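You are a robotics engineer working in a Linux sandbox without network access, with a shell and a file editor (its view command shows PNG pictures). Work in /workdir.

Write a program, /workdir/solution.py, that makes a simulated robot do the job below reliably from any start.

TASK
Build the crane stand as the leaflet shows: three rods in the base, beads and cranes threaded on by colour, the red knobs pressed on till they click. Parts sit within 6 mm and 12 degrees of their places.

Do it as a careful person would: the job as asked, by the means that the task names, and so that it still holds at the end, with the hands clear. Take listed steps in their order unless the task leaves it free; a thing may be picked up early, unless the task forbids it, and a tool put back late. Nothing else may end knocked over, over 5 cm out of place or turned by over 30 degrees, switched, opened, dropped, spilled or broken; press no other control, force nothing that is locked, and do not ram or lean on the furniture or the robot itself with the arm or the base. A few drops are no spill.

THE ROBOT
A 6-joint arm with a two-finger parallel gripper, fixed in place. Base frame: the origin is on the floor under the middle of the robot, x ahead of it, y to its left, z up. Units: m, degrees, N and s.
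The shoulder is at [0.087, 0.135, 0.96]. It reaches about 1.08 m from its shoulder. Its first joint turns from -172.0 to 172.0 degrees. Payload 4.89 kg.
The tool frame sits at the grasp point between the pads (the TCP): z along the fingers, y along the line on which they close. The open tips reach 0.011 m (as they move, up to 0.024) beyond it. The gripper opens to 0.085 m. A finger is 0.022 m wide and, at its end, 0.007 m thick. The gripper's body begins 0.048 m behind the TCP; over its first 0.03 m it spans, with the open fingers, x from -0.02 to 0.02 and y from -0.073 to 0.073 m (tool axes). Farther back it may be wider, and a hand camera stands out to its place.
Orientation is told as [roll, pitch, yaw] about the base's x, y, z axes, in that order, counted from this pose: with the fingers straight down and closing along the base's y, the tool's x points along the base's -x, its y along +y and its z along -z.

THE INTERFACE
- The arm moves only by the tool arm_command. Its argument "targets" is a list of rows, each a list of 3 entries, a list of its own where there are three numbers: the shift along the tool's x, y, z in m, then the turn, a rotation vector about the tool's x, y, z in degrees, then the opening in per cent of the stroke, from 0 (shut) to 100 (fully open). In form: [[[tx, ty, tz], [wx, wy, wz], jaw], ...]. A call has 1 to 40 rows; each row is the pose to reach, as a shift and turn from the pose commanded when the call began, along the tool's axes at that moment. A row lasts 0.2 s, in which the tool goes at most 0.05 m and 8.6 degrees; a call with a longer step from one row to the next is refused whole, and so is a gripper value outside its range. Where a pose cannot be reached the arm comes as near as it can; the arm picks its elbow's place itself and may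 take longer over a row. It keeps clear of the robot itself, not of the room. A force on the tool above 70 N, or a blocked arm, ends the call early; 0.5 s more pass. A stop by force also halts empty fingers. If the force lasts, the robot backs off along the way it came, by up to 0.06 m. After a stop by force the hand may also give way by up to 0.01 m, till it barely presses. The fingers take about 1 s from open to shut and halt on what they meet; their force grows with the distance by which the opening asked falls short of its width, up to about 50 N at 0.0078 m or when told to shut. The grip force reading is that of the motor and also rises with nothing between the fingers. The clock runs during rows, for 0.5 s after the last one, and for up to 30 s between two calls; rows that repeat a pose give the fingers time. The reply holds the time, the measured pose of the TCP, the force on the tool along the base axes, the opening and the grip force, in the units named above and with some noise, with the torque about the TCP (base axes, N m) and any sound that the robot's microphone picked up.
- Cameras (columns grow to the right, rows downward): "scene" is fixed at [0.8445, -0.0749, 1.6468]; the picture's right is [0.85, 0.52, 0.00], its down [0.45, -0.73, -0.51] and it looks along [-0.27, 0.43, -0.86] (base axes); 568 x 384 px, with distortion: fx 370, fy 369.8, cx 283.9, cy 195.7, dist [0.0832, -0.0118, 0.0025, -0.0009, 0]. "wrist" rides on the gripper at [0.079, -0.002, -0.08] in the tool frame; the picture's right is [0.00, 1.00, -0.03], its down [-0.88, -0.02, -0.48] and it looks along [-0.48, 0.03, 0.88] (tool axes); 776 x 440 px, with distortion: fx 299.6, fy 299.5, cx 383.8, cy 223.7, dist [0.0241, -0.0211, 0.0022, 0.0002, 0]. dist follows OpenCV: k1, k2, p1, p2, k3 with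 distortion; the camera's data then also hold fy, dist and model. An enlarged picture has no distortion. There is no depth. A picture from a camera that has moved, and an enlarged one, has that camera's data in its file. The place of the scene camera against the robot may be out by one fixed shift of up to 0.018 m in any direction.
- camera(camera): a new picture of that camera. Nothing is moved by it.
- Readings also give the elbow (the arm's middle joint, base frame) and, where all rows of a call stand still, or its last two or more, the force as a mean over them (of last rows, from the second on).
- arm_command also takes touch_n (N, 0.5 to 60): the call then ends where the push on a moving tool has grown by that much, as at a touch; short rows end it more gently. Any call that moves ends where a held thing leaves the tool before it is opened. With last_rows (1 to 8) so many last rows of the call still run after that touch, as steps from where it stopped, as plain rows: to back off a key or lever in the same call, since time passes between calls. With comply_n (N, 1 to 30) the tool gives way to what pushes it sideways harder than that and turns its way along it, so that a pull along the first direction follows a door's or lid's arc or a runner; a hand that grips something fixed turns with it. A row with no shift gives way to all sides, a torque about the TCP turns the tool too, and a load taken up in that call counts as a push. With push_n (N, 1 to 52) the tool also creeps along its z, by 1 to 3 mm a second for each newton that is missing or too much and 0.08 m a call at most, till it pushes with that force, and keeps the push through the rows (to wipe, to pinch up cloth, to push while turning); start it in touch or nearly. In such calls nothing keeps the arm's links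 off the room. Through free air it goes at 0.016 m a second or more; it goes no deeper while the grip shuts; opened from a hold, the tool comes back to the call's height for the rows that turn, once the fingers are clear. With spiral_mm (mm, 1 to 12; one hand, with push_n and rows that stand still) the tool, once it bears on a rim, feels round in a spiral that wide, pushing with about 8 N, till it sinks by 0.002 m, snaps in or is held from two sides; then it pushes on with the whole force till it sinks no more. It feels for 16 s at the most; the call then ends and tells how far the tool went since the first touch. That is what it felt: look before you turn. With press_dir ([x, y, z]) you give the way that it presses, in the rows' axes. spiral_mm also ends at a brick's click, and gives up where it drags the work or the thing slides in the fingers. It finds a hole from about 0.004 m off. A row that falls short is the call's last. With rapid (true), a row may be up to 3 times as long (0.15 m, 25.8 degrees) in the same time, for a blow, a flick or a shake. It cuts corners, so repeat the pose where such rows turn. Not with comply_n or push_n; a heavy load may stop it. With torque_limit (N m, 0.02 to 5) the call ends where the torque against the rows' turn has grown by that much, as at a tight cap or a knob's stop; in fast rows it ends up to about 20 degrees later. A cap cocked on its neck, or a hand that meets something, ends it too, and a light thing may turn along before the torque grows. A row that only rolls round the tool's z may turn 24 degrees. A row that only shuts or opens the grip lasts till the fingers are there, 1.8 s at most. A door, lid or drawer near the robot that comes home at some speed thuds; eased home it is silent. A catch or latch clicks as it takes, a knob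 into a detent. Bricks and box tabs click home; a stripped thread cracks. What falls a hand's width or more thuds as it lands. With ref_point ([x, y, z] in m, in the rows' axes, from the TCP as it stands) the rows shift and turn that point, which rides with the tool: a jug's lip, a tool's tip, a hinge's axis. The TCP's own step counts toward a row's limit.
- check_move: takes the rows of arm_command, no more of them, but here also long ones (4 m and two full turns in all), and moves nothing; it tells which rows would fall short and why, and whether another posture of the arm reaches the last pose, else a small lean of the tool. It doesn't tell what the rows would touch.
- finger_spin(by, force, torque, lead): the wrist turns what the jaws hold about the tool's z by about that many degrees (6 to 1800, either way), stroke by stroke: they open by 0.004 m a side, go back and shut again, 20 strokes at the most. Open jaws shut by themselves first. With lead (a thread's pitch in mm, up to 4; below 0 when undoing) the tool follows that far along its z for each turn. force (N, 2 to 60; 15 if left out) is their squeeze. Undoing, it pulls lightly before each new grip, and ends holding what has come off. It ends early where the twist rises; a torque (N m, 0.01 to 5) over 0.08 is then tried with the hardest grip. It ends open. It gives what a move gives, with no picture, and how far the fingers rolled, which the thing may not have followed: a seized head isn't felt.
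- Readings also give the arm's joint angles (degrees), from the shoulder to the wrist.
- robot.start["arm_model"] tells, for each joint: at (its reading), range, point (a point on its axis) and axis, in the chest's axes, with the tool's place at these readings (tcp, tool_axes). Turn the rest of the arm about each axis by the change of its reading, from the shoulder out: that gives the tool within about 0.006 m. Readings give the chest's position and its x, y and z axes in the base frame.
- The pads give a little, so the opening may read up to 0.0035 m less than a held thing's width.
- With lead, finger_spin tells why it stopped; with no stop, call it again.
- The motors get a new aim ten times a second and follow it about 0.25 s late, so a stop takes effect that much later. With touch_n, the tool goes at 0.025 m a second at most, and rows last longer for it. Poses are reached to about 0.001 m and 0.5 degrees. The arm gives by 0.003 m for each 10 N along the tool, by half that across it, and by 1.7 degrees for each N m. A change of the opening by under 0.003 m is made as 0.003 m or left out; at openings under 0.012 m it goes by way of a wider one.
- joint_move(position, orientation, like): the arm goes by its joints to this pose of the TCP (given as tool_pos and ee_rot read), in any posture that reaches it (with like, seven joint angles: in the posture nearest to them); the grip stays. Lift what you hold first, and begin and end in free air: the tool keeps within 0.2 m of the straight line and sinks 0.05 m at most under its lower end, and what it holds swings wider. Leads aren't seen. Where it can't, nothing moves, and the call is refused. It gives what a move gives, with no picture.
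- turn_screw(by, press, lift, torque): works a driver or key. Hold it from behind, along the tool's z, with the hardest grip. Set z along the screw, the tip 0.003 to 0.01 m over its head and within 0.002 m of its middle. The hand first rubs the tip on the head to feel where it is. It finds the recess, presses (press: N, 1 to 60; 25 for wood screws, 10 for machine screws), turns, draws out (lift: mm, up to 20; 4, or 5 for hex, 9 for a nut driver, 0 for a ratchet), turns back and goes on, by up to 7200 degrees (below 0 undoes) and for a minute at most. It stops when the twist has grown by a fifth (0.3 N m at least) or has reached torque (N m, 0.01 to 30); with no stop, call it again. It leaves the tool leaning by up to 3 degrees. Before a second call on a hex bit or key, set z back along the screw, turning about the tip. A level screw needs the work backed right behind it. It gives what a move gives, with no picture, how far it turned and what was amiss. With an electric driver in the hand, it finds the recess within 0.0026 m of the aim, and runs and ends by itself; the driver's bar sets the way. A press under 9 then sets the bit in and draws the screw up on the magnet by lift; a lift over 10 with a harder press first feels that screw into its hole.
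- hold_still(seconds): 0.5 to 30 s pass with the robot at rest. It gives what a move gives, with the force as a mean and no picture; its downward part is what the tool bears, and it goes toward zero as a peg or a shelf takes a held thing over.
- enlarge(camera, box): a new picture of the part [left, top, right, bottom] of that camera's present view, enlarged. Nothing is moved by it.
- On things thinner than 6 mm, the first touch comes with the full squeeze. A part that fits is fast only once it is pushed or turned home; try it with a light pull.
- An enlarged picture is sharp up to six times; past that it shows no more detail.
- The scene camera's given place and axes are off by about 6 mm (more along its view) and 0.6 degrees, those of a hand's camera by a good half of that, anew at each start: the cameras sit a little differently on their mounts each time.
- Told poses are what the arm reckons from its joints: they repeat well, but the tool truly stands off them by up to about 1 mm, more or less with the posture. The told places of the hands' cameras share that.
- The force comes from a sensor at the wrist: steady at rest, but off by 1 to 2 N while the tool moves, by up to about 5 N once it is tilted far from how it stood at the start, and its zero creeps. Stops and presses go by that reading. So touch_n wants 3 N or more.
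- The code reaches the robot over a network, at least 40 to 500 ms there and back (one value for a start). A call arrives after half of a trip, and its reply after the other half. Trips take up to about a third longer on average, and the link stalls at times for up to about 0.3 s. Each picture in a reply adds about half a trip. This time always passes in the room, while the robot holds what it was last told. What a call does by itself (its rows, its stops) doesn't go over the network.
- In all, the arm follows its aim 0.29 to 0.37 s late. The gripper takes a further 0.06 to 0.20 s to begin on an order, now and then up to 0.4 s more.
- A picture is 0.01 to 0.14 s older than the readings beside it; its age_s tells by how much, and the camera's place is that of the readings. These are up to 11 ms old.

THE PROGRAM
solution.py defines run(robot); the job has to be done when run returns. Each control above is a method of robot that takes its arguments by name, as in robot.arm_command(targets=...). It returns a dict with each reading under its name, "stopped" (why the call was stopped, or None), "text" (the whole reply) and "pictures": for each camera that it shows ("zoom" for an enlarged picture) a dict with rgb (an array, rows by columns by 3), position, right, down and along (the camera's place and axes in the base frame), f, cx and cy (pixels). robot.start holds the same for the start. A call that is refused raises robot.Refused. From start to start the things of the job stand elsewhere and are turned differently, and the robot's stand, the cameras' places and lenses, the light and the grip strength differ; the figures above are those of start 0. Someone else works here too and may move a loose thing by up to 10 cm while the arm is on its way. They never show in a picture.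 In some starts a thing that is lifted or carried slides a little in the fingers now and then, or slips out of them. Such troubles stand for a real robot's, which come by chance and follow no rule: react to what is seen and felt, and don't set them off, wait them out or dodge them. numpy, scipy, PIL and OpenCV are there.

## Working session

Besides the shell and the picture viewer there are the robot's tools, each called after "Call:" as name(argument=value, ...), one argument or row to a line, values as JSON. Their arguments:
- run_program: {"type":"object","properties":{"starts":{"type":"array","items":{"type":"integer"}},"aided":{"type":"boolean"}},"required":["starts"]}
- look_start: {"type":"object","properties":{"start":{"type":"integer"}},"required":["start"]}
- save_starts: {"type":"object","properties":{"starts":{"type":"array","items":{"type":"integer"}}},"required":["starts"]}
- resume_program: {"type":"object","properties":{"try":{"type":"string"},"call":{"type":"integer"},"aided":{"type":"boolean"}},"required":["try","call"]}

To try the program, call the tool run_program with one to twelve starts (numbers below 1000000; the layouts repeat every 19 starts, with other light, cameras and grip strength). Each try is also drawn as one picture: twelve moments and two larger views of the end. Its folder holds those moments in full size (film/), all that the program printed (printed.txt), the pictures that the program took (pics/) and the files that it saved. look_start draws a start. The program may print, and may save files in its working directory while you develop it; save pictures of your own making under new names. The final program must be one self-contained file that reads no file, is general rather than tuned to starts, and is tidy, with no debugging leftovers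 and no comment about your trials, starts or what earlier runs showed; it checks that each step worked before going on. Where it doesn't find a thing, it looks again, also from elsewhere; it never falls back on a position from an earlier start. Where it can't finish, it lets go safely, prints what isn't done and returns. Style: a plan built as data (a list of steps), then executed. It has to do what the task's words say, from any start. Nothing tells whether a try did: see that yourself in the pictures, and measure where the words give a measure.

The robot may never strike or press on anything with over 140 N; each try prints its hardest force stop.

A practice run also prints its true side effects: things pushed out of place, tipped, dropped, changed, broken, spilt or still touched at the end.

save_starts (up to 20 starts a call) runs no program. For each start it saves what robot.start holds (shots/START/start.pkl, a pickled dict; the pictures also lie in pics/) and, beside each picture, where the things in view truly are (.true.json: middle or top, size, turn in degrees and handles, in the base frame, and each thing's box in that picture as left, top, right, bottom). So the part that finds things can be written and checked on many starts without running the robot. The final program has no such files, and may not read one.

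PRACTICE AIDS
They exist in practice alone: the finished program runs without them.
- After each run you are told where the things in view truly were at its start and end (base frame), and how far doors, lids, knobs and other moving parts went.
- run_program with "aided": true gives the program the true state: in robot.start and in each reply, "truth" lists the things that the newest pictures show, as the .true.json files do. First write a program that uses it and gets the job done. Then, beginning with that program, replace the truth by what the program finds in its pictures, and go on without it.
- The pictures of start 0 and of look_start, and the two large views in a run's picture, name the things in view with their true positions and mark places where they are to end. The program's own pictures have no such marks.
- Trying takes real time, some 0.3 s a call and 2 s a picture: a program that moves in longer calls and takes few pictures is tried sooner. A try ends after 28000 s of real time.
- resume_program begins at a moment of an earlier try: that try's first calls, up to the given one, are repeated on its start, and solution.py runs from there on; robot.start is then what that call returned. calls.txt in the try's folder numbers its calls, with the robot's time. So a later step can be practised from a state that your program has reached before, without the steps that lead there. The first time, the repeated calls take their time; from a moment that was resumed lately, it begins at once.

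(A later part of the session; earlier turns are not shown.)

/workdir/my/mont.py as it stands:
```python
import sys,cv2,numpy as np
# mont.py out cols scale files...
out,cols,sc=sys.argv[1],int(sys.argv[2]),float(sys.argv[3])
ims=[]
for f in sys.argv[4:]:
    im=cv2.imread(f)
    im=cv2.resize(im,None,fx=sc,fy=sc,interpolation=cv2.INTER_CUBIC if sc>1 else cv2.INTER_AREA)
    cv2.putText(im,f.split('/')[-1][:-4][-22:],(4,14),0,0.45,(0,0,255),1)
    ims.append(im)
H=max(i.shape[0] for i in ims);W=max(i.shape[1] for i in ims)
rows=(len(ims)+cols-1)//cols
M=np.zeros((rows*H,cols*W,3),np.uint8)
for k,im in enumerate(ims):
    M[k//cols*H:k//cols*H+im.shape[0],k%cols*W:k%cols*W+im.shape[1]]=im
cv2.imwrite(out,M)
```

```bash
cd /workdir && grep -h "register\|measure bead\|^put\|take " runs/014_start26/trace.txt | cut -c1-110 | awk 'NR<=20'; python my/mont.py my/m.png 1 0.68 runs/014_start26/ov_025_reg.jpg runs/014_start26/ov_366_reg.jpg runs/014_start3/ov_369_reg.jpg runs/014_start35/ov_267_reg.jpg && echo ok
```

```text
[19 12s] register [0.52 0.35 0.74] rod0 bea5 kno3 rin3 peg0 red1 ora1 yel1 gre1 blu1 pur1
[25 21s] register [0.82 0.09 0.74] rod3 bea5 kno3 rin3 peg6 red1 ora1 yel1 gre1 blu1 pur1
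[31 29s] register [0.92 0.07 0.74] rod3 bea5 kno3 rin3 peg6 red1 ora1 yel1 gre1 blu1 pur1
[37 36s] register [0.65 0.18 0.74] rod3 bea5 kno3 rin3 peg6 red1 ora1 yel1 gre1 blu1 pur1
[43 43s] register [ 0.68 -0.03  0.74] rod3 bea6* kno3 rin3 peg6 red1 ora1 yel1 gre1 blu1 pur1
[48 43s]   take cost 0 tilt 0 open 13.7 q [ 2. 59. 40. 99. 90.  2.]
[69 45s]   take cost 1 tilt 0 open 13.7 q [  5.  49.  58. 108.  90.   5.]
[90 47s]   take cost 0 tilt 0 open 13.7 q [  3.  50.  57. 107.  90.   3.]
[111 50s]   measure bead None moved None
[118 55s] register [ 0.85 -0.1   0.74] rod0 bea5 kno3 rin3 peg6 red1 ora1 yel1 gre1 blu1 pur1
[122 58s] register [ 0.9  -0.17  0.74] rod0 bea5 kno3 rin3 peg6 red1 ora1 yel1 gre1 blu1 pur1
[128 66s] register [ 0.68 -0.03  0.74] rod0 bea6* kno3 rin3 peg6 red1 ora1 yel1 gre1 blu1 pur1
put the bead (left): it is not where it was seen
[133 67s]   measure bead score 0.51/0.45 at [857.66 -86.29 736.18] lean 85.0 yaw -122.6 moved [ 0.94 -0.59 -2.
[133 68s]   take cost 37 tilt 35 open 25.2 q [ -7.  69.  40.  92. 121. -59.]
put the bead (left): the fingers met something
[140 70s]   measure bead None moved None
[147 76s] register [ 0.85 -0.1   0.74] rod0 bea5 kno3 rin3 peg6 red1 ora1 yel1 gre1 blu1 pur1
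[151 79s] register [ 0.9  -0.17  0.74] rod0 bea5 kno3 rin3 peg6 red1 ora1 yel1 gre1 blu1 pur1
[157 85s] register [0.92 0.07 0.74] rod0 bea5 kno3 rin3 peg6 red1 ora1 yel1 gre1 blu1 pur1
ok
```

View /workdir/my/m.png

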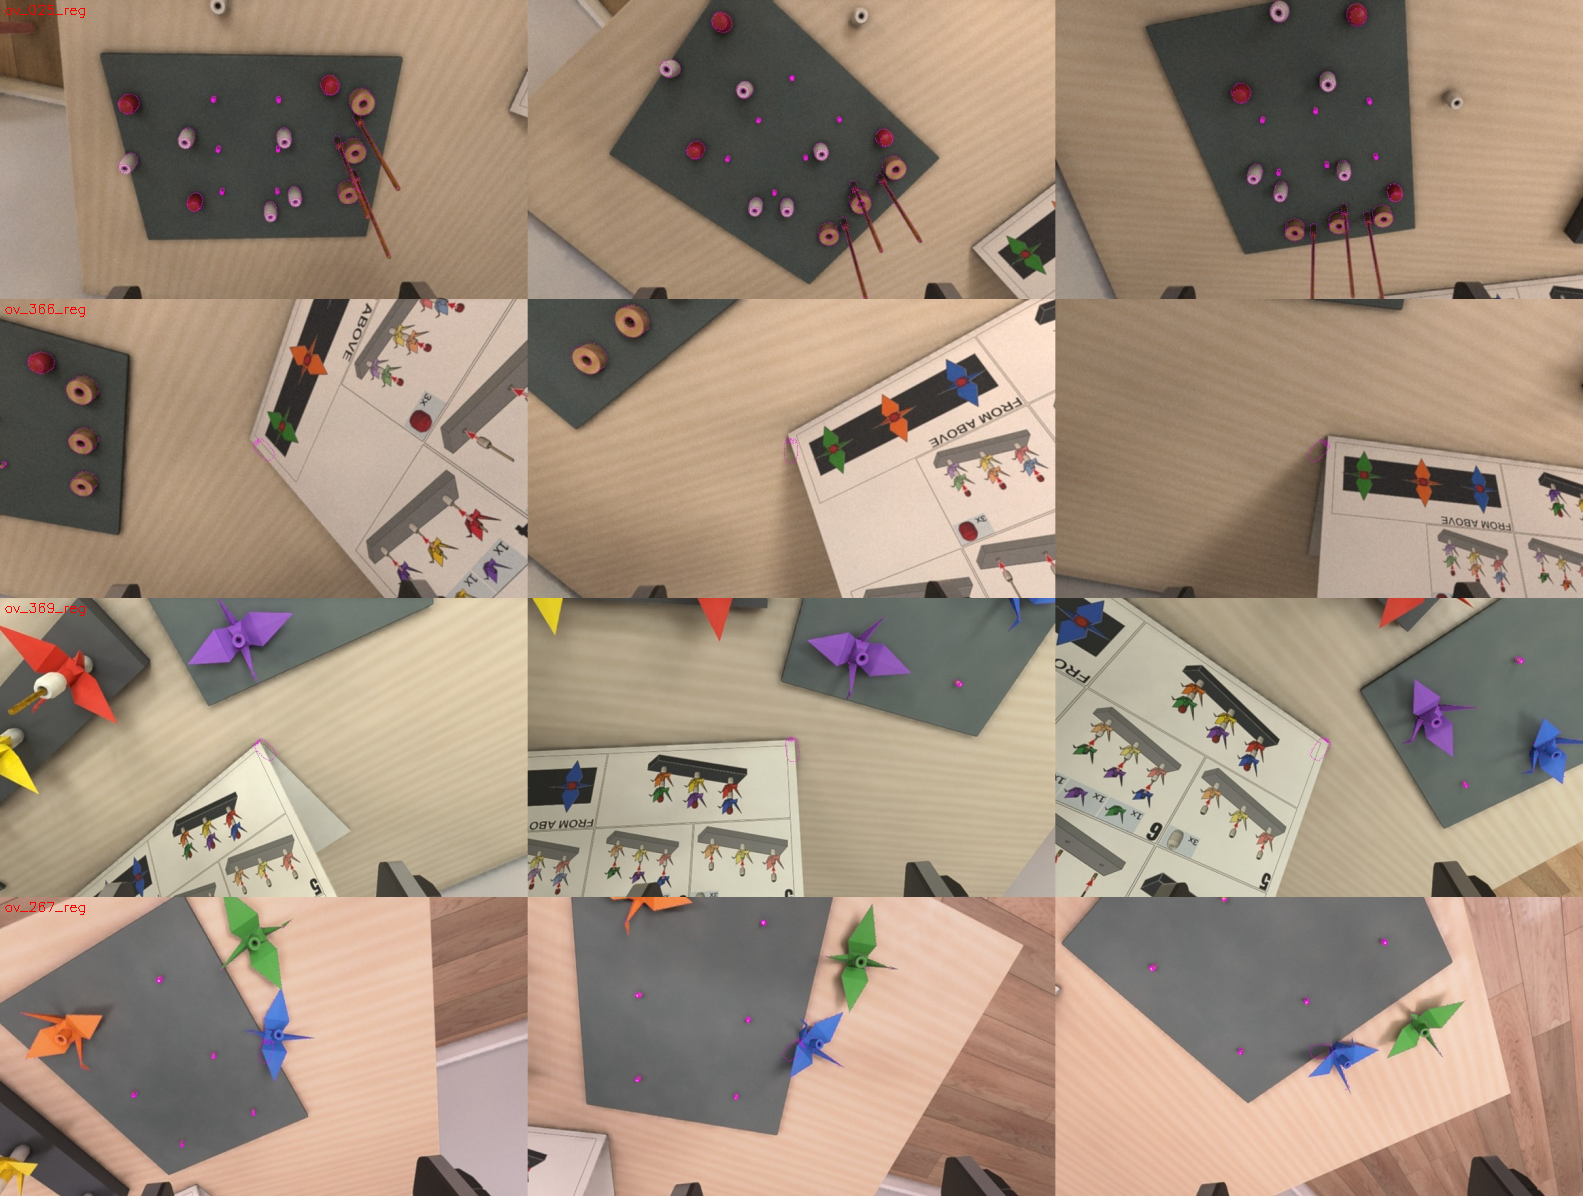

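```bash
cd /workdir && ls && wc -l src/*.py && cat build.sh && cat src/a_geom.py src/b_shapes.py
```

```text
build.sh
dev
my
pics
runs
shots
solution.py
src
start0
  118 src/a_geom.py
  163 src/b_shapes.py
  262 src/c_vision.py
  135 src/d_survey.py
  184 src/e_parts.py
  185 src/f_arm.py
  175 src/g_bench.py
  196 src/h_plan.py
  217 src/i_scout.py
  271 src/j_job.py
 1906 total
#!/bin/bash
# build.sh [final]
cd /workdir
cat src/*.py > solution.py
[ "$1" = final ] || cat dev/trace.py >> solution.py
python -m pyflakes solution.py 2>/dev/null | grep -v "redefinition of unused '_'"; python -c "import ast;ast.parse(open('/workdir/solution.py').read())"; wc -l solution.py
"""Builds the crane stand that the leaflet shows.

The wrist camera finds the base and the parts and reads the cranes' colours off
the leaflet. The job is then written down as a list of steps, and each step is
carried out and checked before the next one begins.
"""
import itertools
from contextlib import suppress
from dataclasses import dataclass
from functools import cached_property, lru_cache

import cv2
import numpy as np
from scipy.optimize import linear_sum_assignment
from scipy.spatial.transform import Rotation

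MM = 0.001
X_AXIS, Y_AXIS, UP = np.eye(3)


class Setback(Exception):
    """An attempt went wrong in a way that a new attempt may put right."""


class Slipped(Setback):
    """The held part has left the fingers."""


class CannotFinish(Exception):
    """The job cannot be carried on."""


# ---------------------------------------------------------------- geometry

def norm(v):
    return np.linalg.norm(v, axis=-1)


def unit(v):
    v = np.asarray(v, float)
    return v / np.maximum(norm(v), 1e-12)[..., None]


def ramp(value, zero_at, one_at):
    return np.clip((value - zero_at) / (one_at - zero_at), 0, 1)


def wrap(degrees):
    return (degrees + 180.0) % 360.0 - 180.0


def bearing(v):
    return np.degrees(np.arctan2(v[..., 1], v[..., 0]))


def heading(degrees):
    a = np.radians(degrees)
    return np.stack([np.cos(a), np.sin(a), np.zeros_like(a)], -1)


def angle_between(a, b):
    return np.degrees(np.arccos(np.clip(np.sum(unit(a) * unit(b), -1), -1, 1)))


def pose(position=(0, 0, 0), axes=None):
    """A 4 x 4 matrix for a place and an orientation."""
    T = np.eye(4)
    T[:3, 3] = position
    if axes is not None:
        T[:3, :3] = axes
    return T


def turn(axis, degrees):
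    return pose(axes=Rotation.from_rotvec(unit(axis) * np.radians(degrees)).as_matrix())


def inverse(T):
    return pose(-T[:3, :3].T @ T[:3, 3], T[:3, :3].T)


def apply(T, points):
    return np.asarray(points, float) @ T[:3, :3].T + T[:3, 3]


def shifted(T, offset):
    return pose(T[:3, 3] + offset, T[:3, :3])


def swing(a, b):
    """The smallest rotation (3 x 3) that takes direction a to direction b."""
    axis = np.cross(a, b)
    if norm(axis) < 1e-9:
        axis = np.cross(a, [0.36, 0.48, 0.8])
    return turn(axis, angle_between(a, b))[:3, :3]


def turn_vector(R):
    return Rotation.from_matrix(R).as_rotvec(degrees=True)


def line_points(a, b, spacing):
    a, b = np.asarray(a, float), np.asarray(b, float)
    return np.linspace(a, b, int(np.ceil(norm(b - a) / spacing)) + 1)


def meet_rays(origins, directions):
    """The point nearest to a set of rays."""
    across = np.eye(3) - directions[:, :, None] * directions[:, None, :]
    return np.linalg.solve(across.sum(0) + 1e-9 * np.eye(3),
                           np.einsum("nij,nj->i", across, origins))


def hand_axes(camera_side, tilt=0.0):
    """Fingers down, camera toward a bearing; a positive tilt lifts the camera."""
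    return (turn(UP, camera_side) @ turn(X_AXIS, 180) @ turn(Y_AXIS, tilt))[:3, :3]


# ---------------------------------------------------------------- shapes
# Sizes are in mm at scale 1; the kit's true scale is measured on the base.

BASE_SIZE = (300.0, 70.3, 26.6)
HOLE_PITCH, HOLE_DEPTH = 111.8, 19.0
LENGTH = {"rod": 140.0, "bead": 24.7, "crane": 30.0, "knob": 19.7, "ring": 15.0, "peg": 8.0}
GRIP_WIDTH = {"rod": 3.6, "bead": 15.0, "crane": 10.7, "knob": 17.0, "ring": 24.0, "peg": 4.0}
FOOT_LENGTH, KNOB_SET_DEPTH, MAT_THICKNESS = 19.0, 7.5, 7.5
PROFILES = {
    "rod": [(0, 0), (3.0, 0), (3.8, 1), (3.8, FOOT_LENGTH), (1.8, FOOT_LENGTH),
            (1.8, 138.2), (0.9, 140), (0, 140)],
    "bead": [(2.4, 0.9), (3.3, 0), (6, 0), (7.5, 6.2), (7.5, 18.5), (6, 24.7),
             (3.3, 24.7), (2.4, 23.8), (2.4, 0.9)],
    "knob": [(0, 8), (2.4, 8), (2.4, 0.9), (3.3, 0), (6.4, 0),
             (8.5, 5), (8.5, 14.7), (6.4, 19.7), (0, 19.7)],
    "ring": [(4.2, 0), (12, 0), (12, 15), (5, 15), (4.2, 14), (4.2, 0)],
    "peg": [(0, 0), (2, 0), (2, 7.4), (1.4, 8), (0, 8)],
}
CRANE_HUES = {"red": 0.0, "orange": 26.0, "yellow": 52.0, "green": 120.0,
              "blue": 218.0, "purple": 276.0}
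BRASS_HUE = 42.0
# On the leaflet: the sheet's corners, and the lower, the upper and the top-view cranes.
SHEET = ((-310, -46), (113, 258))
DRAWN_CRANES = np.array([(-235, 15), (-199, 5), (-162, -4), (-235, 32), (-199, 23), (-162, 13),
                         (-68, 14), (0, 14), (68, 14)])


class Shape:
    """A triangle mesh that tells which of its edges a camera sees."""

    def __init__(self, triangles_mm, scale=1.0):
        corners = np.round(np.asarray(triangles_mm, float), 4)
        area = norm(np.cross(corners[:, 1] - corners[:, 0], corners[:, 2] - corners[:, 0]))
        self.triangles = corners[area > 1e-6] * MM * scale
        self.vertices, index = np.unique(self.triangles.reshape(-1, 3), axis=0,
                                         return_inverse=True)
        flanks = {}
        for a, b, c in index.reshape(-1, 3).tolist():
            for i, j, k in ((a, b, c), (b, c, a), (c, a, b)):
                flanks.setdefault((min(i, j), max(i, j)), []).append(k)
        self.edges = self.vertices[[[i, j, k[0], k[-1]] for (i, j), k in flanks.items()]]
        a, b, c, d = self.edges.transpose(1, 0, 2)
        self.sharp = angle_between(np.cross(b - a, c - a), np.cross(d - a, b - a)) > 35

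    def hides(self, eye, points, slack=0.4 * MM):
        """Which of the points lie behind the mesh as seen from the eye."""
        a, b, c = (self.triangles - eye).transpose(1, 0, 2)
        volume = np.sum(np.cross(a, b) * c, 1)
        rays = unit(points - eye)
        u, v, w = (rays @ (np.cross(p, q).T * np.sign(volume))
                   for p, q in ((a, b), (b, c), (c, a)))
        behind = (u + v + w) * (norm(points - eye) - slack)[:, None] > np.abs(volume)
        return ((u >= 0) & (v >= 0) & (w >= 0) & behind).any(1)

    def outline(self, eye, count):
        """Points on the visible edges, the directions across them (into the
        shape), and whether each lies on the rim against the background."""
        a, b, c, d = (self.edges - eye).transpose(1, 0, 2)
        across = unit(np.cross(a, b))
        across *= np.where(np.sum(across * c, 1) < 0, -1, 1)[:, None]
        contour = np.sum(across * d, 1) > 0
        length = np.cumsum(norm(unit(a) - unit(b)) * (contour | self.sharp))
        marks = (np.arange(count) + 0.5) / count * length[-1]
        edge = np.searchsorted(length, marks)
        share = (length[edge] - marks) / np.diff(length, prepend=0)[edge]
        points = eye + a[edge] + share[:, None] * (b[edge] - a[edge])
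        seen = ~self.hides(eye, points)
        points, across = points[seen], across[edge][seen]
        return points, across, ~self.hides(eye, points - 0.3 * MM * across, slack=-1.0)

    def surface(self, spacing):
        """Points spread over the mesh."""
        clouds = []
        for a, b, c in self.triangles:
            n = int(np.ceil(max(norm(b - a), norm(c - a), norm(c - b)) / spacing))
            u, v = np.mgrid[:n + 1, :n + 1].reshape(2, -1, 1) / n
            clouds.append((a + u * (b - a) + v * (c - a))[(u + v)[:, 0] < 1.001])
        cloud = np.vstack([self.vertices] + clouds)
        return cloud[np.unique(np.round(cloud / spacing), axis=0, return_index=True)[1]]


def quad(a, b, c, d):
    return [[a, b, c], [a, c, d]]


def lathe(profile, centre=(0, 0, 0), sides=36):
    spokes = heading(np.arange(sides + 1) * 360 / sides)
    rings = [centre + r * spokes + z * UP for r, z in profile]
    return [t for low, high in zip(rings, rings[1:]) for k in range(sides)
            for t in quad(low[k], low[k + 1], high[k + 1], high[k])]


def cuboid(low, high):
    c = list(itertools.product(*zip(low, high)))
    faces = ((0, 1, 3, 2), (4, 5, 7, 6), (0, 1, 5, 4), (2, 3, 7, 6), (0, 2, 6, 4), (1, 3, 7, 5))
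    return [t for face in faces for t in quad(*(c[k] for k in face))]


def crane_mesh():
    """Origin at the lower end of the tube, head toward +x."""
    mesh = lathe([(5.35, 13), (5.35, 30), (3.3, 30), (2.4, 29.1), (2.4, 13)], sides=24)
    for y in (1, -1):
        wing_tip = (0, 51.1 * y, 25.7)
        mesh.append([(-14.9, 17 * y, 18.6), (14.9, 17 * y, 18.6), wing_tip])
        mesh += quad((-10.6, 6.8 * y, 10.8), (10.6, 6.8 * y, 10.8),
                     (14.9, 17 * y, 18.6), (-14.9, 17 * y, 18.6))
        mesh += quad((-10.6, 6.8 * y, 10.8), (10.6, 6.8 * y, 10.8),
                     (6.5, 6.8 * y, 0), (-6.5, 6.8 * y, 0))
        mesh.append([(-10.6, 6.8 * y, 10.8), (10.6, 6.8 * y, 10.8), (0, 0, 14)])
        for x, end in ((1, (30.5, 0, 38.8)), (-1, (-38.3, 0, 44.8))):
            root, flank = (10.6 * x, 6.8 * y, 10.8), (11.5 * x, 4.2 * y, 8.5)
            nape, knee, heel = (10.6 * x, 0, 13), (17.2 * x, 0, 5.1), (6.5 * x, 6.8 * y, 0)
            mesh += [[root, nape, (0, 0, 14)], [root, nape, flank], [root, flank, heel],
                     [heel, flank, knee], [nape, flank, end], [knee, flank, end]]
    return mesh + [[(30.5, 0, 38.8), (40.6, 0, 31.5), (28.5, 0, 34.5)]]


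def base_mesh():
    """Origin in the middle of the top face, length along x."""
    length, width, height = BASE_SIZE
    return cuboid((-length / 2, -width / 2, -height), (length / 2, width / 2, 0))


def rod_end_mesh(length):
    """The upper end of a rod, with the origin at its tip."""
    return lathe([(1.8, -length), (1.8, -1.8), (0.9, 0), (0, 0)], sides=16)


def sheet_mesh():
    (left, bottom), (right, top) = SHEET
    return quad((left, bottom, 0), (right, bottom, 0), (right, top, 0), (left, top, 0))


def hole_mesh():
    return lathe([(5.35, 0), (4, -1.35), (4, -HOLE_DEPTH)])


def finger_reach(gap):
    """How far the fingertips stand out beyond the TCP at this opening (m)."""
    return 0.024 - 0.057 * (1 - np.sqrt(1 - (gap / 0.114 - 0.1045) ** 2))


FINGERTIP_BOXES = [0, 1, 4, 5]


def finger_boxes(gap):
    """Boxes (mm, tool frame) round each pad, the finger's back and its links."""
    h, t = gap / 2 / MM, finger_reach(gap) / MM
    boxes = np.array([[(-11, h, t - 37.5), (11, h + 7.5, t)],
                      [(-8, h + 7, t - 42), (8, h + 16.5, t - 6)],
                      [(-20, h + 2, t - 60), (20, h + 34, t - 40)],
                      [(-20, min(h + 2, 14), -78), (20, 60 + 0.31 * h, t - 56)]])
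    return np.concatenate([boxes, np.sort(boxes * (1, -1, 1), axis=1)])


def pad_mesh(gap):
    """The grey sides of both pads, which the wrist camera faces."""
    inner, end = gap / 2 / MM + 1.45, finger_reach(gap) / MM - 2.2
    return [t for y in (1, -1) for t in quad(
        (11, inner * y, end), (11, (inner + 5.1) * y, end),
        (11, (inner + 5.1) * y, end - 34.3), (11, inner * y, end - 34.3))]
```

```bash
cd /workdir && cat src/c_vision.py src/e_parts.py
```

```text
# ---------------------------------------------------------------- pictures

@lru_cache(maxsize=64)
def finger_shape(gap):
    return Shape([t for low, high in finger_boxes(gap) for t in cuboid(low - 0.3, high + 0.3)])


class Picture:
    """A wrist picture without distortion, and where camera and hand stood."""

    def __init__(self, shot, camera, hand, gap, cast=(1, 1, 1)):
        self.rgb, self.f = shot["rgb"], shot["f"]
        self.centre = np.array([shot["cx"], shot["cy"]])
        if "dist" in shot:
            lens = np.array([[self.f, 0, shot["cx"]], [0, shot["fy"], shot["cy"]], [0, 0, 1]])
            square = lens.copy()
            square[1, 1] = self.f
            maps = cv2.initUndistortRectifyMap(lens, np.array(shot["dist"], float), None, square,
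                                               self.rgb.shape[1::-1], cv2.CV_32FC1)
            self.rgb = cv2.remap(self.rgb, *maps, cv2.INTER_CUBIC, borderMode=cv2.BORDER_REPLICATE)
        self.size = np.array(self.rgb.shape[1::-1])
        self.camera, self.hand, self.gap, self.cast = camera, hand, gap, np.float32(cast)
        self.smooth = cv2.GaussianBlur(self.rgb.astype(np.float32), (0, 0), 1.0) / self.cast
        self.fingers = finger_shape(round(gap, 4))

    def coarse(self, point, pixels_per_mm):
        """This picture with no more than the given detail at a point."""
        factor = int(round(self.pixels_per_metre(point) * MM / pixels_per_mm))
        if factor < 2:
            return self
        width, height = self.size // factor
        rgb = cv2.resize(self.rgb[:height * factor, :width * factor], (width, height),
                         interpolation=cv2.INTER_AREA)
        cx, cy = (self.centre + 0.5) / factor - 0.5
        return Picture({"rgb": rgb, "f": self.f / factor, "cx": cx, "cy": cy},
                       self.camera, self.hand, self.gap, self.cast)

    def in_tool_frame(self):
        shot = {"rgb": self.rgb, "f": self.f, "cx": self.centre[0], "cy": self.centre[1]}
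        return Picture(shot, inverse(self.hand) @ self.camera, pose(), self.gap, self.cast)

    @property
    def eye(self):
        return self.camera[:3, 3]

    def project(self, points):
        p = apply(inverse(self.camera), points)
        return self.centre + self.f * p[..., :2] / np.maximum(p[..., 2:], 1e-3)

    def rays(self, pixels):
        flat = (np.asarray(pixels, float) - self.centre) / self.f
        return unit(np.insert(flat, 2, 1, axis=-1)) @ self.camera[:3, :3].T

    def on_level(self, pixels, height):
        rays = self.rays(pixels)
        return self.eye + rays * (height - self.eye[2]) / np.minimum(rays[..., 2:], -1e-3)

    def pixels_per_metre(self, point):
        return self.f / max(apply(inverse(self.camera), point)[2], 0.02)

    def frames(self, pixels, margin=2):
        return ((pixels >= margin) & (pixels < self.size - 1 - margin)).all(-1)

    def shows(self, points, margin=2):
        """Which points are in the picture and not behind a finger."""
        points = np.atleast_2d(points)
        return self.frames(self.project(points), margin) & ~self.fingers.hides(
            apply(inverse(self.hand), self.eye), apply(inverse(self.hand), points))

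    def silhouette(self, shape, place):
        mask = np.zeros(self.rgb.shape[:2], np.uint8)
        for corners in np.clip(self.project(apply(place, shape.triangles)), -8000, 8000):
            cv2.fillConvexPoly(mask, np.round(corners).astype(np.int32), 1)
        return mask

    @cached_property
    def clear(self):
        """1 where no finger is in the way."""
        hidden = cv2.dilate(self.silhouette(self.fingers, self.hand), np.ones((7, 7)))
        return 1 - hidden.astype(np.float32)

    @cached_property
    def shade(self):
        """Log brightness, counted from the picture's median."""
        shade = np.log(self.smooth.mean(2) + 8)
        return shade - np.median(shade[self.clear > 0])

    @cached_property
    def hsv(self):
        return cv2.split(cv2.cvtColor(self.smooth, cv2.COLOR_RGB2HSV))

    def likeness(self, hue, spread=14.0, printed=False):
        """How much each pixel looks like a strong colour of this hue, 0 to 1.

        Warm hues lie close together and near to that of wood, so they are judged more strictly.
        """
        h, s, v = self.hsv
        warm = hue < 90
        palest = 0.25 if printed else 0.5 if warm else 0.35
        off = np.abs(wrap(h - hue)) / (spread if warm else 2 * spread)
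        return ramp(off, 1.33, 0.67) * ramp(s, palest, palest + 0.2) * ramp(v, 15, 30)


def sample(image, pixels):
    """The image's values at these (sub)pixels."""
    flat = np.asarray(pixels, np.float32).reshape(-1, 2)
    grid = np.resize(flat, (len(flat) // 1024 + 1, 1024, 2))
    values = cv2.remap(image, grid, None, cv2.INTER_LINEAR, borderMode=cv2.BORDER_REPLICATE)
    values = values.reshape((-1,) + image.shape[2:])[:len(flat)]
    return values.reshape(np.shape(pixels)[:-1] + image.shape[2:])


# ---------------------------------------------------------------- fitting shapes to pictures

@dataclass
class Fit:
    """A fitted place. score and worst are the share of the shape's edges that was seen, in
    all and in the worst picture; evidence counts the edges seen against those missed."""
    place: np.ndarray
    score: float
    worst: float = 0.0
    evidence: float = -np.inf
    scale: float = 1.0


class Match:
    """The edges of one shape, laid over one picture; others are (shape, place) in its way."""

    def __init__(self, shape, picture, hue=None, others=()):
        self.shape, self.picture, self.others = shape, picture, others
        self.colour = None if hue is None else picture.likeness(hue, 20.0)
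        self.points = self.pixels = self.normals = self.rim = None

    def lay(self, place, count=260):
        picture = self.picture
        points, across, rim = self.shape.outline(
            apply(np.linalg.inv(place), picture.eye), count)
        world = apply(place, points)
        keep = self.visible(world)
        self.points, self.rim = points[keep], rim[keep]
        self.pixels = picture.project(world[keep])
        along = np.cross(across[keep] @ place[:3, :3].T, unit(world[keep] - picture.eye))
        self.normals = unit(picture.project(world[keep] + MM * along) - self.pixels) @ [[0, 1], [-1, 0]]

    def visible(self, points):
        keep = self.picture.shows(points)
        for shape, place in self.others:
            local = inverse(place)
            keep &= ~shape.hides(apply(local, self.picture.eye), apply(local, points))
        return keep

    def strength(self, pixels):
        """Edge contrast at pixels (points by tries), raw and as a merit from 0 to 1."""
        normals, image = self.normals[:, None], self.picture.smooth
        tangents = normals[..., ::-1] * (1, -1)
        contrast = norm(sample(image, pixels + normals) - sample(image, pixels - normals))
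        askew = norm(sample(image, pixels + tangents) - sample(image, pixels - tangents))
        clean = np.maximum(contrast - askew, 0)
        merit = clean / (clean + 10)
        if self.colour is not None:
            rise = sample(self.colour, pixels + 3 * normals) - sample(self.colour, pixels - 4 * normals)
            merit *= np.where(self.rim[:, None], 0.45 + 0.55 * np.clip(2 * rise, -0.5, 1), 1)
        return contrast, merit

    def snap(self, reach):
        """Each point's offset to the likeliest edge across it, and that edge's merit."""
        offsets = np.arange(-int(reach) - 1, int(reach) + 2)
        contrast, merit = self.strength(
            self.pixels[:, None] + offsets[:, None] * self.normals[:, None])
        left, mid, right = contrast[:, :-2], contrast[:, 1:-1], contrast[:, 2:]
        merit = merit[:, 1:-1] * ((mid >= left) & (mid > right))
        pick = (np.arange(len(merit)),
                np.argmax(merit * np.exp(-0.7 * (offsets[1:-1] / reach) ** 2), 1))
        fraction = (right - left) / np.maximum(2 * (2 * mid - left - right), 1e-6)
        return offsets[1:-1][pick[1]] + np.clip(fraction[pick], -1, 1), merit[pick]


def scan(matches, guess, reach, step):
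    """The guess, shifted within a box (half sizes in m) to where most of its edges are seen."""
    ticks = [np.arange(-round(r / step), round(r / step) + 1) * step for r in np.broadcast_to(reach, 3)]
    offsets = np.stack(np.meshgrid(*ticks), -1).reshape(-1, 3)
    merit = -norm(offsets)
    for match in matches:
        match.lay(guess, 70)
        if len(match.points):
            points = apply(guess, match.points)[:, None] + offsets
            merit = merit + match.strength(match.picture.project(points))[1].sum(0)
    return shifted(guess, offsets[np.argmax(merit)])


def refine(matches, guess, shift_sd, turn_sd, reaches=(10, 5, 3, 2), frame=None, scale_sd=0.0):
    """Moves a shape from a guessed place until its edges lie on the pictures' edges.

    shift_sd (m) and turn_sd (degrees) say how far off the guess may be along and
    about the axes of `frame`, which by default are the base's, at the shape's origin.
    """
    frame = pose(guess[:3, 3]) if frame is None else frame
    spread = np.r_[np.broadcast_to(shift_sd, 3), np.radians(np.broadcast_to(turn_sd, 3)), scale_sd]
    local, state = inverse(frame) @ guess, np.zeros(7)

    def moved():
        x = state * spread
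        return pose(x[:3], Rotation.from_rotvec(x[3:6]).as_matrix() * (1 + x[6])) @ local

    for reach in reaches:
        planes = []
        for match in matches:
            match.lay(frame @ moved())
            if len(match.points) < 8:
                continue
            offset, merit = match.snap(reach)
            picture, found = match.picture, match.pixels + offset[:, None] * match.normals
            normal = unit(np.cross(picture.rays(found),
                                   picture.rays(found + match.normals[:, ::-1] * (1, -1))))
            depth = apply(inverse(picture.camera) @ frame @ moved(), match.points)[:, 2:]
            normal = normal @ frame[:3, :3] * picture.f / depth
            planes.append((match.points, normal, normal @ apply(inverse(frame), picture.eye), merit))
        if not planes:
            return Fit(guess, 0.0)
        points, normal, level, merit = (np.concatenate(column) for column in zip(*planes))
        for softness in (reach, reach / 2, reach / 4, reach / 4):
            at = apply(moved(), points)
            miss, lever = np.sum(normal * at, 1) - level, at - (state * spread)[:3]
            slope = np.c_[normal, np.cross(lever, normal), np.sum(lever * normal, 1)] * spread
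            weighted = slope.T * merit ** 2 / (1 + (miss / softness) ** 2) ** 2
            state -= np.linalg.solve(weighted @ slope + np.eye(7), weighted @ miss + state)
    place, scale = frame @ moved(), 1 + state[6] * scale_sd
    hits = np.minimum(2 * merit, 1) * (np.abs(miss) < 1.5)
    worst = min(part.mean() for part in np.split(hits, np.cumsum([len(p[0]) for p in planes])[:-1]))
    return Fit(pose(place[:3, 3], place[:3, :3] / scale), hits.mean(), worst, np.sum(hits - 0.4), scale)


class PadMatch(Match):
    """The pads' light sides against the dark fingers."""

    def __init__(self, picture):
        super().__init__(Shape(pad_mesh(picture.gap)), picture)

    def visible(self, points):
        return self.picture.frames(self.picture.project(points))

    def strength(self, pixels):
        contrast, merit = super().strength(pixels)
        step, image = 1.5 * self.normals[:, None], self.picture.smooth
        rise = (sample(image, pixels + step) - sample(image, pixels - step)).sum(-1)
        return contrast, merit * np.where(rise > 0, 1, 0.2)


def fit_pads(pictures):
    """Where the pads are seen, in pictures whose camera is given in the tool frame."""
    rough = [PadMatch(picture.coarse(np.zeros(3), 1.3)) for picture in pictures]
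    guess = refine(rough, scan(rough, pose(), 13 * MM, MM), 3 * MM, 0, (3, 2)).place
    return refine([PadMatch(picture) for picture in pictures], guess, 3 * MM, 0.15, (6, 4, 3, 2))


def colour_cast(picture, pads):
    """The colour in which the grey pads appear, as a factor for each channel."""
    middles = np.reshape(pad_mesh(picture.gap), (-1, 3, 3)).mean(1) * MM
    grey = sample(cv2.blur(picture.smooth, (7, 7)), picture.project(apply(pads, middles))).mean(0)
    return grey / grey.mean()


# ---------------------------------------------------------------- finding parts

GOOD_FIT, FAIR_FIT = 0.55, 0.4


class Sort:
    """One sort of part: its shape, its colour and the ways in which it can rest."""

    def __init__(self, kind, scale, colour=None):
        self.kind, self.name = kind, f"{colour} {kind}" if colour else kind
        self.hue = {"rod": BRASS_HUE, "knob": CRANE_HUES["red"]}.get(kind, CRANE_HUES.get(colour))
        self.shape = Shape(crane_mesh() if kind == "crane" else lathe(PROFILES[kind]), scale)
        self.length, self.width = LENGTH[kind] * MM * scale, GRIP_WIDTH[kind] * MM * scale
        self.skin = self.shape.surface(3 * MM)
        leans, step = {"crane": ([turn(X_AXIS, a) for a in (0, 31, -31)], 10),
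                       "rod": ([turn(Y_AXIS, 91)], 1), "ring": ([], 360), "peg": ([], 360)
                       }.get(kind, ([turn(Y_AXIS, 90)], 30))
        self.rests = [np.array([turn(UP, yaw) for yaw in range(0, 360, step)]) @ self.rested(lean)
                      for lean in leans]
        self.end_over_end = pose(self.length * UP) @ turn(X_AXIS, 180)
        self.lookalikes = [pose()] + {"crane": [turn(UP, 180)], "knob": [self.end_over_end]}.get(kind, [])

    def rested(self, lean):
        corners = apply(lean, self.shape.vertices)
        return shifted(lean, -np.r_[apply(lean, self.skin).mean(0)[:2], corners[:, 2].min()])

    def looks(self, picture, near):
        """How much each pixel looks like such a part, 0 to 1."""
        if self.kind in ("crane", "knob"):
            return picture.likeness(self.hue)
        window = min(int(4 * self.width * picture.pixels_per_metre(near)) | 3, 151)
        around = cv2.medianBlur(np.ascontiguousarray(picture.rgb), window) / picture.cast
        red, green, blue = cv2.split(np.log((picture.smooth + 8) / (around + 8)))
        warmer = (red + green) / 2 - blue
        if self.kind == "bead":
            return (ramp(np.abs(blue) + np.maximum(-warmer, 0), 0.07, 0.3) * ramp(green, -0.7, -0.4)
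                    * ramp(picture.hsv[1], 0.36, 0.24))
        if self.kind == "rod":
            return ramp(warmer, 0.07, 0.4)
        return ramp(red, 0.05, 0.3) * ramp(warmer, 0.06, 0.26)


@dataclass(eq=False)
class Part:
    sort: Sort
    place: np.ndarray

    @property
    def middle(self):
        return apply(self.place, self.sort.length / 2 * UP)

    @property
    def lowest(self):
        return apply(self.place, self.sort.shape.vertices)[:, 2].min()

    @property
    def upright(self):
        return self.place[2, 2] > 0.98


def consensus(pictures, images, points):
    """How far the pictures that show each point agree that their image is lit there."""
    values, seen = seen_from_above(pictures, images, points)
    return ((np.sqrt(np.abs(values)) * seen).sum(0) / np.maximum(seen.sum(0), 2)) ** 2


def guesses(sort, pictures, looks, centre, radius, fallen):
    """Groups of likely places for parts of this sort that rest at the height of `centre`."""
    step = (4 if sort.kind == "crane" else 1.5) * MM
    grid = level_grid(centre, radius, step)
    if sort.kind == "rod":
        wide = [cv2.dilate(image, np.ones((3, 3))) for image in looks]
        votes = np.mean([consensus(pictures, wide, grid + share * sort.length * UP)
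                         for share in np.linspace(0.15, 0.95, 7)], 0)
        yield from ([pose(grid[at])] for at in peaks(votes, 12 * MM / step, 0.25, 8))
    if sort.kind == "rod" and not fallen:
        return
    height, blur, floor, stray = {"crane": (18, 14, 0.25, 12), "rod": (3, 30, 0.02, 36),
                                  "ring": (12, 9, 0.2, 0), "peg": (6, 1.5, 0.2, 0)
                                  }.get(sort.kind, (12, 5, 0.15, 3))
    lit = consensus(pictures, looks, grid + height * MM * UP).astype(np.float32)
    votes = cv2.GaussianBlur(lit, (0, 0), blur * MM / step)
    skin = sort.skin[::len(sort.skin) // 60 + 1]
    for at in peaks(votes, 3 * blur * MM / step, floor, 20):
        group = [] if sort.kind in ("crane", "rod") else [pose(grid[at])]
        near = (norm(grid - grid[at]) <= stray * MM) * (lit + 0.01)
        spots = grid.reshape(-1, 3)[np.argsort(-near, axis=None)[:min(90, np.count_nonzero(near))]]
        for rests in sort.rests if fallen or sort.kind == "crane" else ():
            clouds = np.einsum("nij,kj->nki", rests[:, :3, :3], skin) + rests[:, None, :3, 3]
            fill = consensus(pictures, looks, clouds[:, None] + spots[:, None]).mean(-1)
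            for half in np.split(np.arange(len(rests)), 2):
                which, spot = np.unravel_index(np.argmax(fill[half]), fill[half].shape)
                group.append(shifted(rests[half[which]], spots[spot]))
        yield group


def settle(sort, matches, guess, reaches):
    """Fits a part near a guessed place; an upright one is taken to stand nearly straight."""
    shift_sd, turn_sd = 6 * MM, (6, 6, 10)
    if Part(sort, guess).upright:
        shift_sd, turn_sd = {"crane": (6 * MM, (2, 2, 10)), "rod": ((6 * MM, 6 * MM, 0), (1, 1, 0))
                             }.get(sort.kind, (6 * MM, (0.1, 0.1, 0)))
    return refine(matches, guess, shift_sd, turn_sd, reaches, pose(Part(sort, guess).middle))


def find_parts(sort, pictures, centre, radius, others=(), fallen=False):
    """Fits of the parts of this sort within a radius, the clearest first."""
    pictures = [picture.coarse(centre, 1.3) for picture in pictures]
    matches = [Match(sort.shape, picture, sort.hue, others) for picture in pictures]
    looks = [sort.looks(picture, centre) for picture in pictures]
    for (image, picture), other in itertools.product(zip(looks, pictures), others):
        image[picture.silhouette(*other) > 0] = 0
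    fits = [max((settle(sort, matches, guess, (6, 4, 3, 2)) for guess in group),
                key=lambda fit: fit.score)
            for group in guesses(sort, pictures, looks, centre, radius, fallen)]
    distinct = []
    for fit in sorted(fits, key=lambda fit: -fit.score):
        if fit.score > GOOD_FIT and not any(overlap(Part(sort, fit.place), Part(sort, other.place))
                                            for other in distinct):
            distinct.append(fit)
    return distinct


def overlap(a, b):
    """Whether two sightings are too close together to be two parts."""
    along, across = np.split(np.abs(apply(inverse(a.place), b.middle) - a.sort.length / 2 * UP)[::-1], [1])
    return along[0] < 0.8 * a.sort.length and norm(across) < max(0.8 * a.sort.width, 9 * MM)


def measure_part(part, pictures, others=()):
    """The exact fit of a part that is expected in these close pictures, or None."""
    sort, foot = part.sort, np.r_[part.middle[:2], part.lowest]
    fits = [fit for fit in find_parts(sort, pictures, foot, 0.03, others, not part.upright)
            if norm(Part(sort, fit.place).middle - part.middle) < 0.016]
    if not fits:
        return None
    sharp = [Match(sort.shape, p.coarse(part.middle, 3.5), sort.hue, others) for p in pictures]
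    fit = max((settle(sort, sharp, fits[0].place @ way, (5, 3, 2, 2)) for way in sort.lookalikes),
              key=lambda fit: fit.evidence)
    if sort.kind == "rod" and part.upright:
        to_tip = pose(sort.length * UP)
        tip = measure_tip(fit.place @ to_tip, 14, pictures, (2 * MM, 2 * MM, 12 * MM))
        fit = Fit(tip.place @ inverse(to_tip), tip.score, tip.worst)
    return fit if fit.worst > FAIR_FIT else None


def measure_tip(guess, length_mm, pictures, reach):
    """The fit of a rod's upper end."""
    return measure_shape(Shape(rod_end_mesh(length_mm)), BRASS_HUE, guess, pictures, reach)


def measure_shape(shape, hue, guess, pictures, reach):
    """The fit of a shape whose place is known within a box, and its orientation nearly."""
    rough, sharp = ([Match(shape, picture.coarse(guess[:3, 3], detail), hue) for picture in pictures]
                    for detail in (1.6, 4))
    return refine(sharp, scan(rough, guess, reach, 0.7 * MM), np.minimum(reach, 2 * MM) / 2,
                  (0.5, 0.5, 0), (4, 3, 2))


def fit_in_hand(load, pictures):
    """The place of a held part: as it was gripped, unless it has clearly slid along the pads."""
    sort, axis = load.sort, load.place[:3, 2]
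    grip = load.place[:3, 3] + axis * ((0.016 * UP - load.place[:3, 3]) @ axis)
    frame = pose(grip, np.array([np.cross(Y_AXIS, axis), Y_AXIS, axis]).T)
    rough, sharp = ([Match(sort.shape, picture.coarse(load.middle, detail), sort.hue) for picture in pictures]
                    for detail in (1.6, 4))
    spin = 4 * (sort.kind == "crane")

    def fitted(guess, slide):
        for matches, reaches in ((rough, (6, 4, 2)), (sharp, (4, 3, 2))):
            fit = refine(matches, guess, (slide, 0.05 * MM, slide), (0.2, 2, spin), reaches, frame)
            guess = fit.place
        return fit

    kept, slid = fitted(load.place, 0.05 * MM), []
    pitches = range(-10, 11, 2) if sort.kind == "rod" else (-14, 0, 14)
    for pitch, twist in itertools.product(pitches, {-5 * spin, 0, 5 * spin}):
        guess = frame @ turn(Y_AXIS, pitch) @ turn(UP, twist) @ inverse(frame) @ load.place
        slid.append(fitted(scan(rough, guess, (0, 0, 10 * MM), MM), 0.3 * MM))
    slid = max(slid, key=lambda fit: fit.evidence)
    fit = slid if slid.score > kept.score + 0.12 else kept
    return fit.place if fit.score > FAIR_FIT else load.place
```

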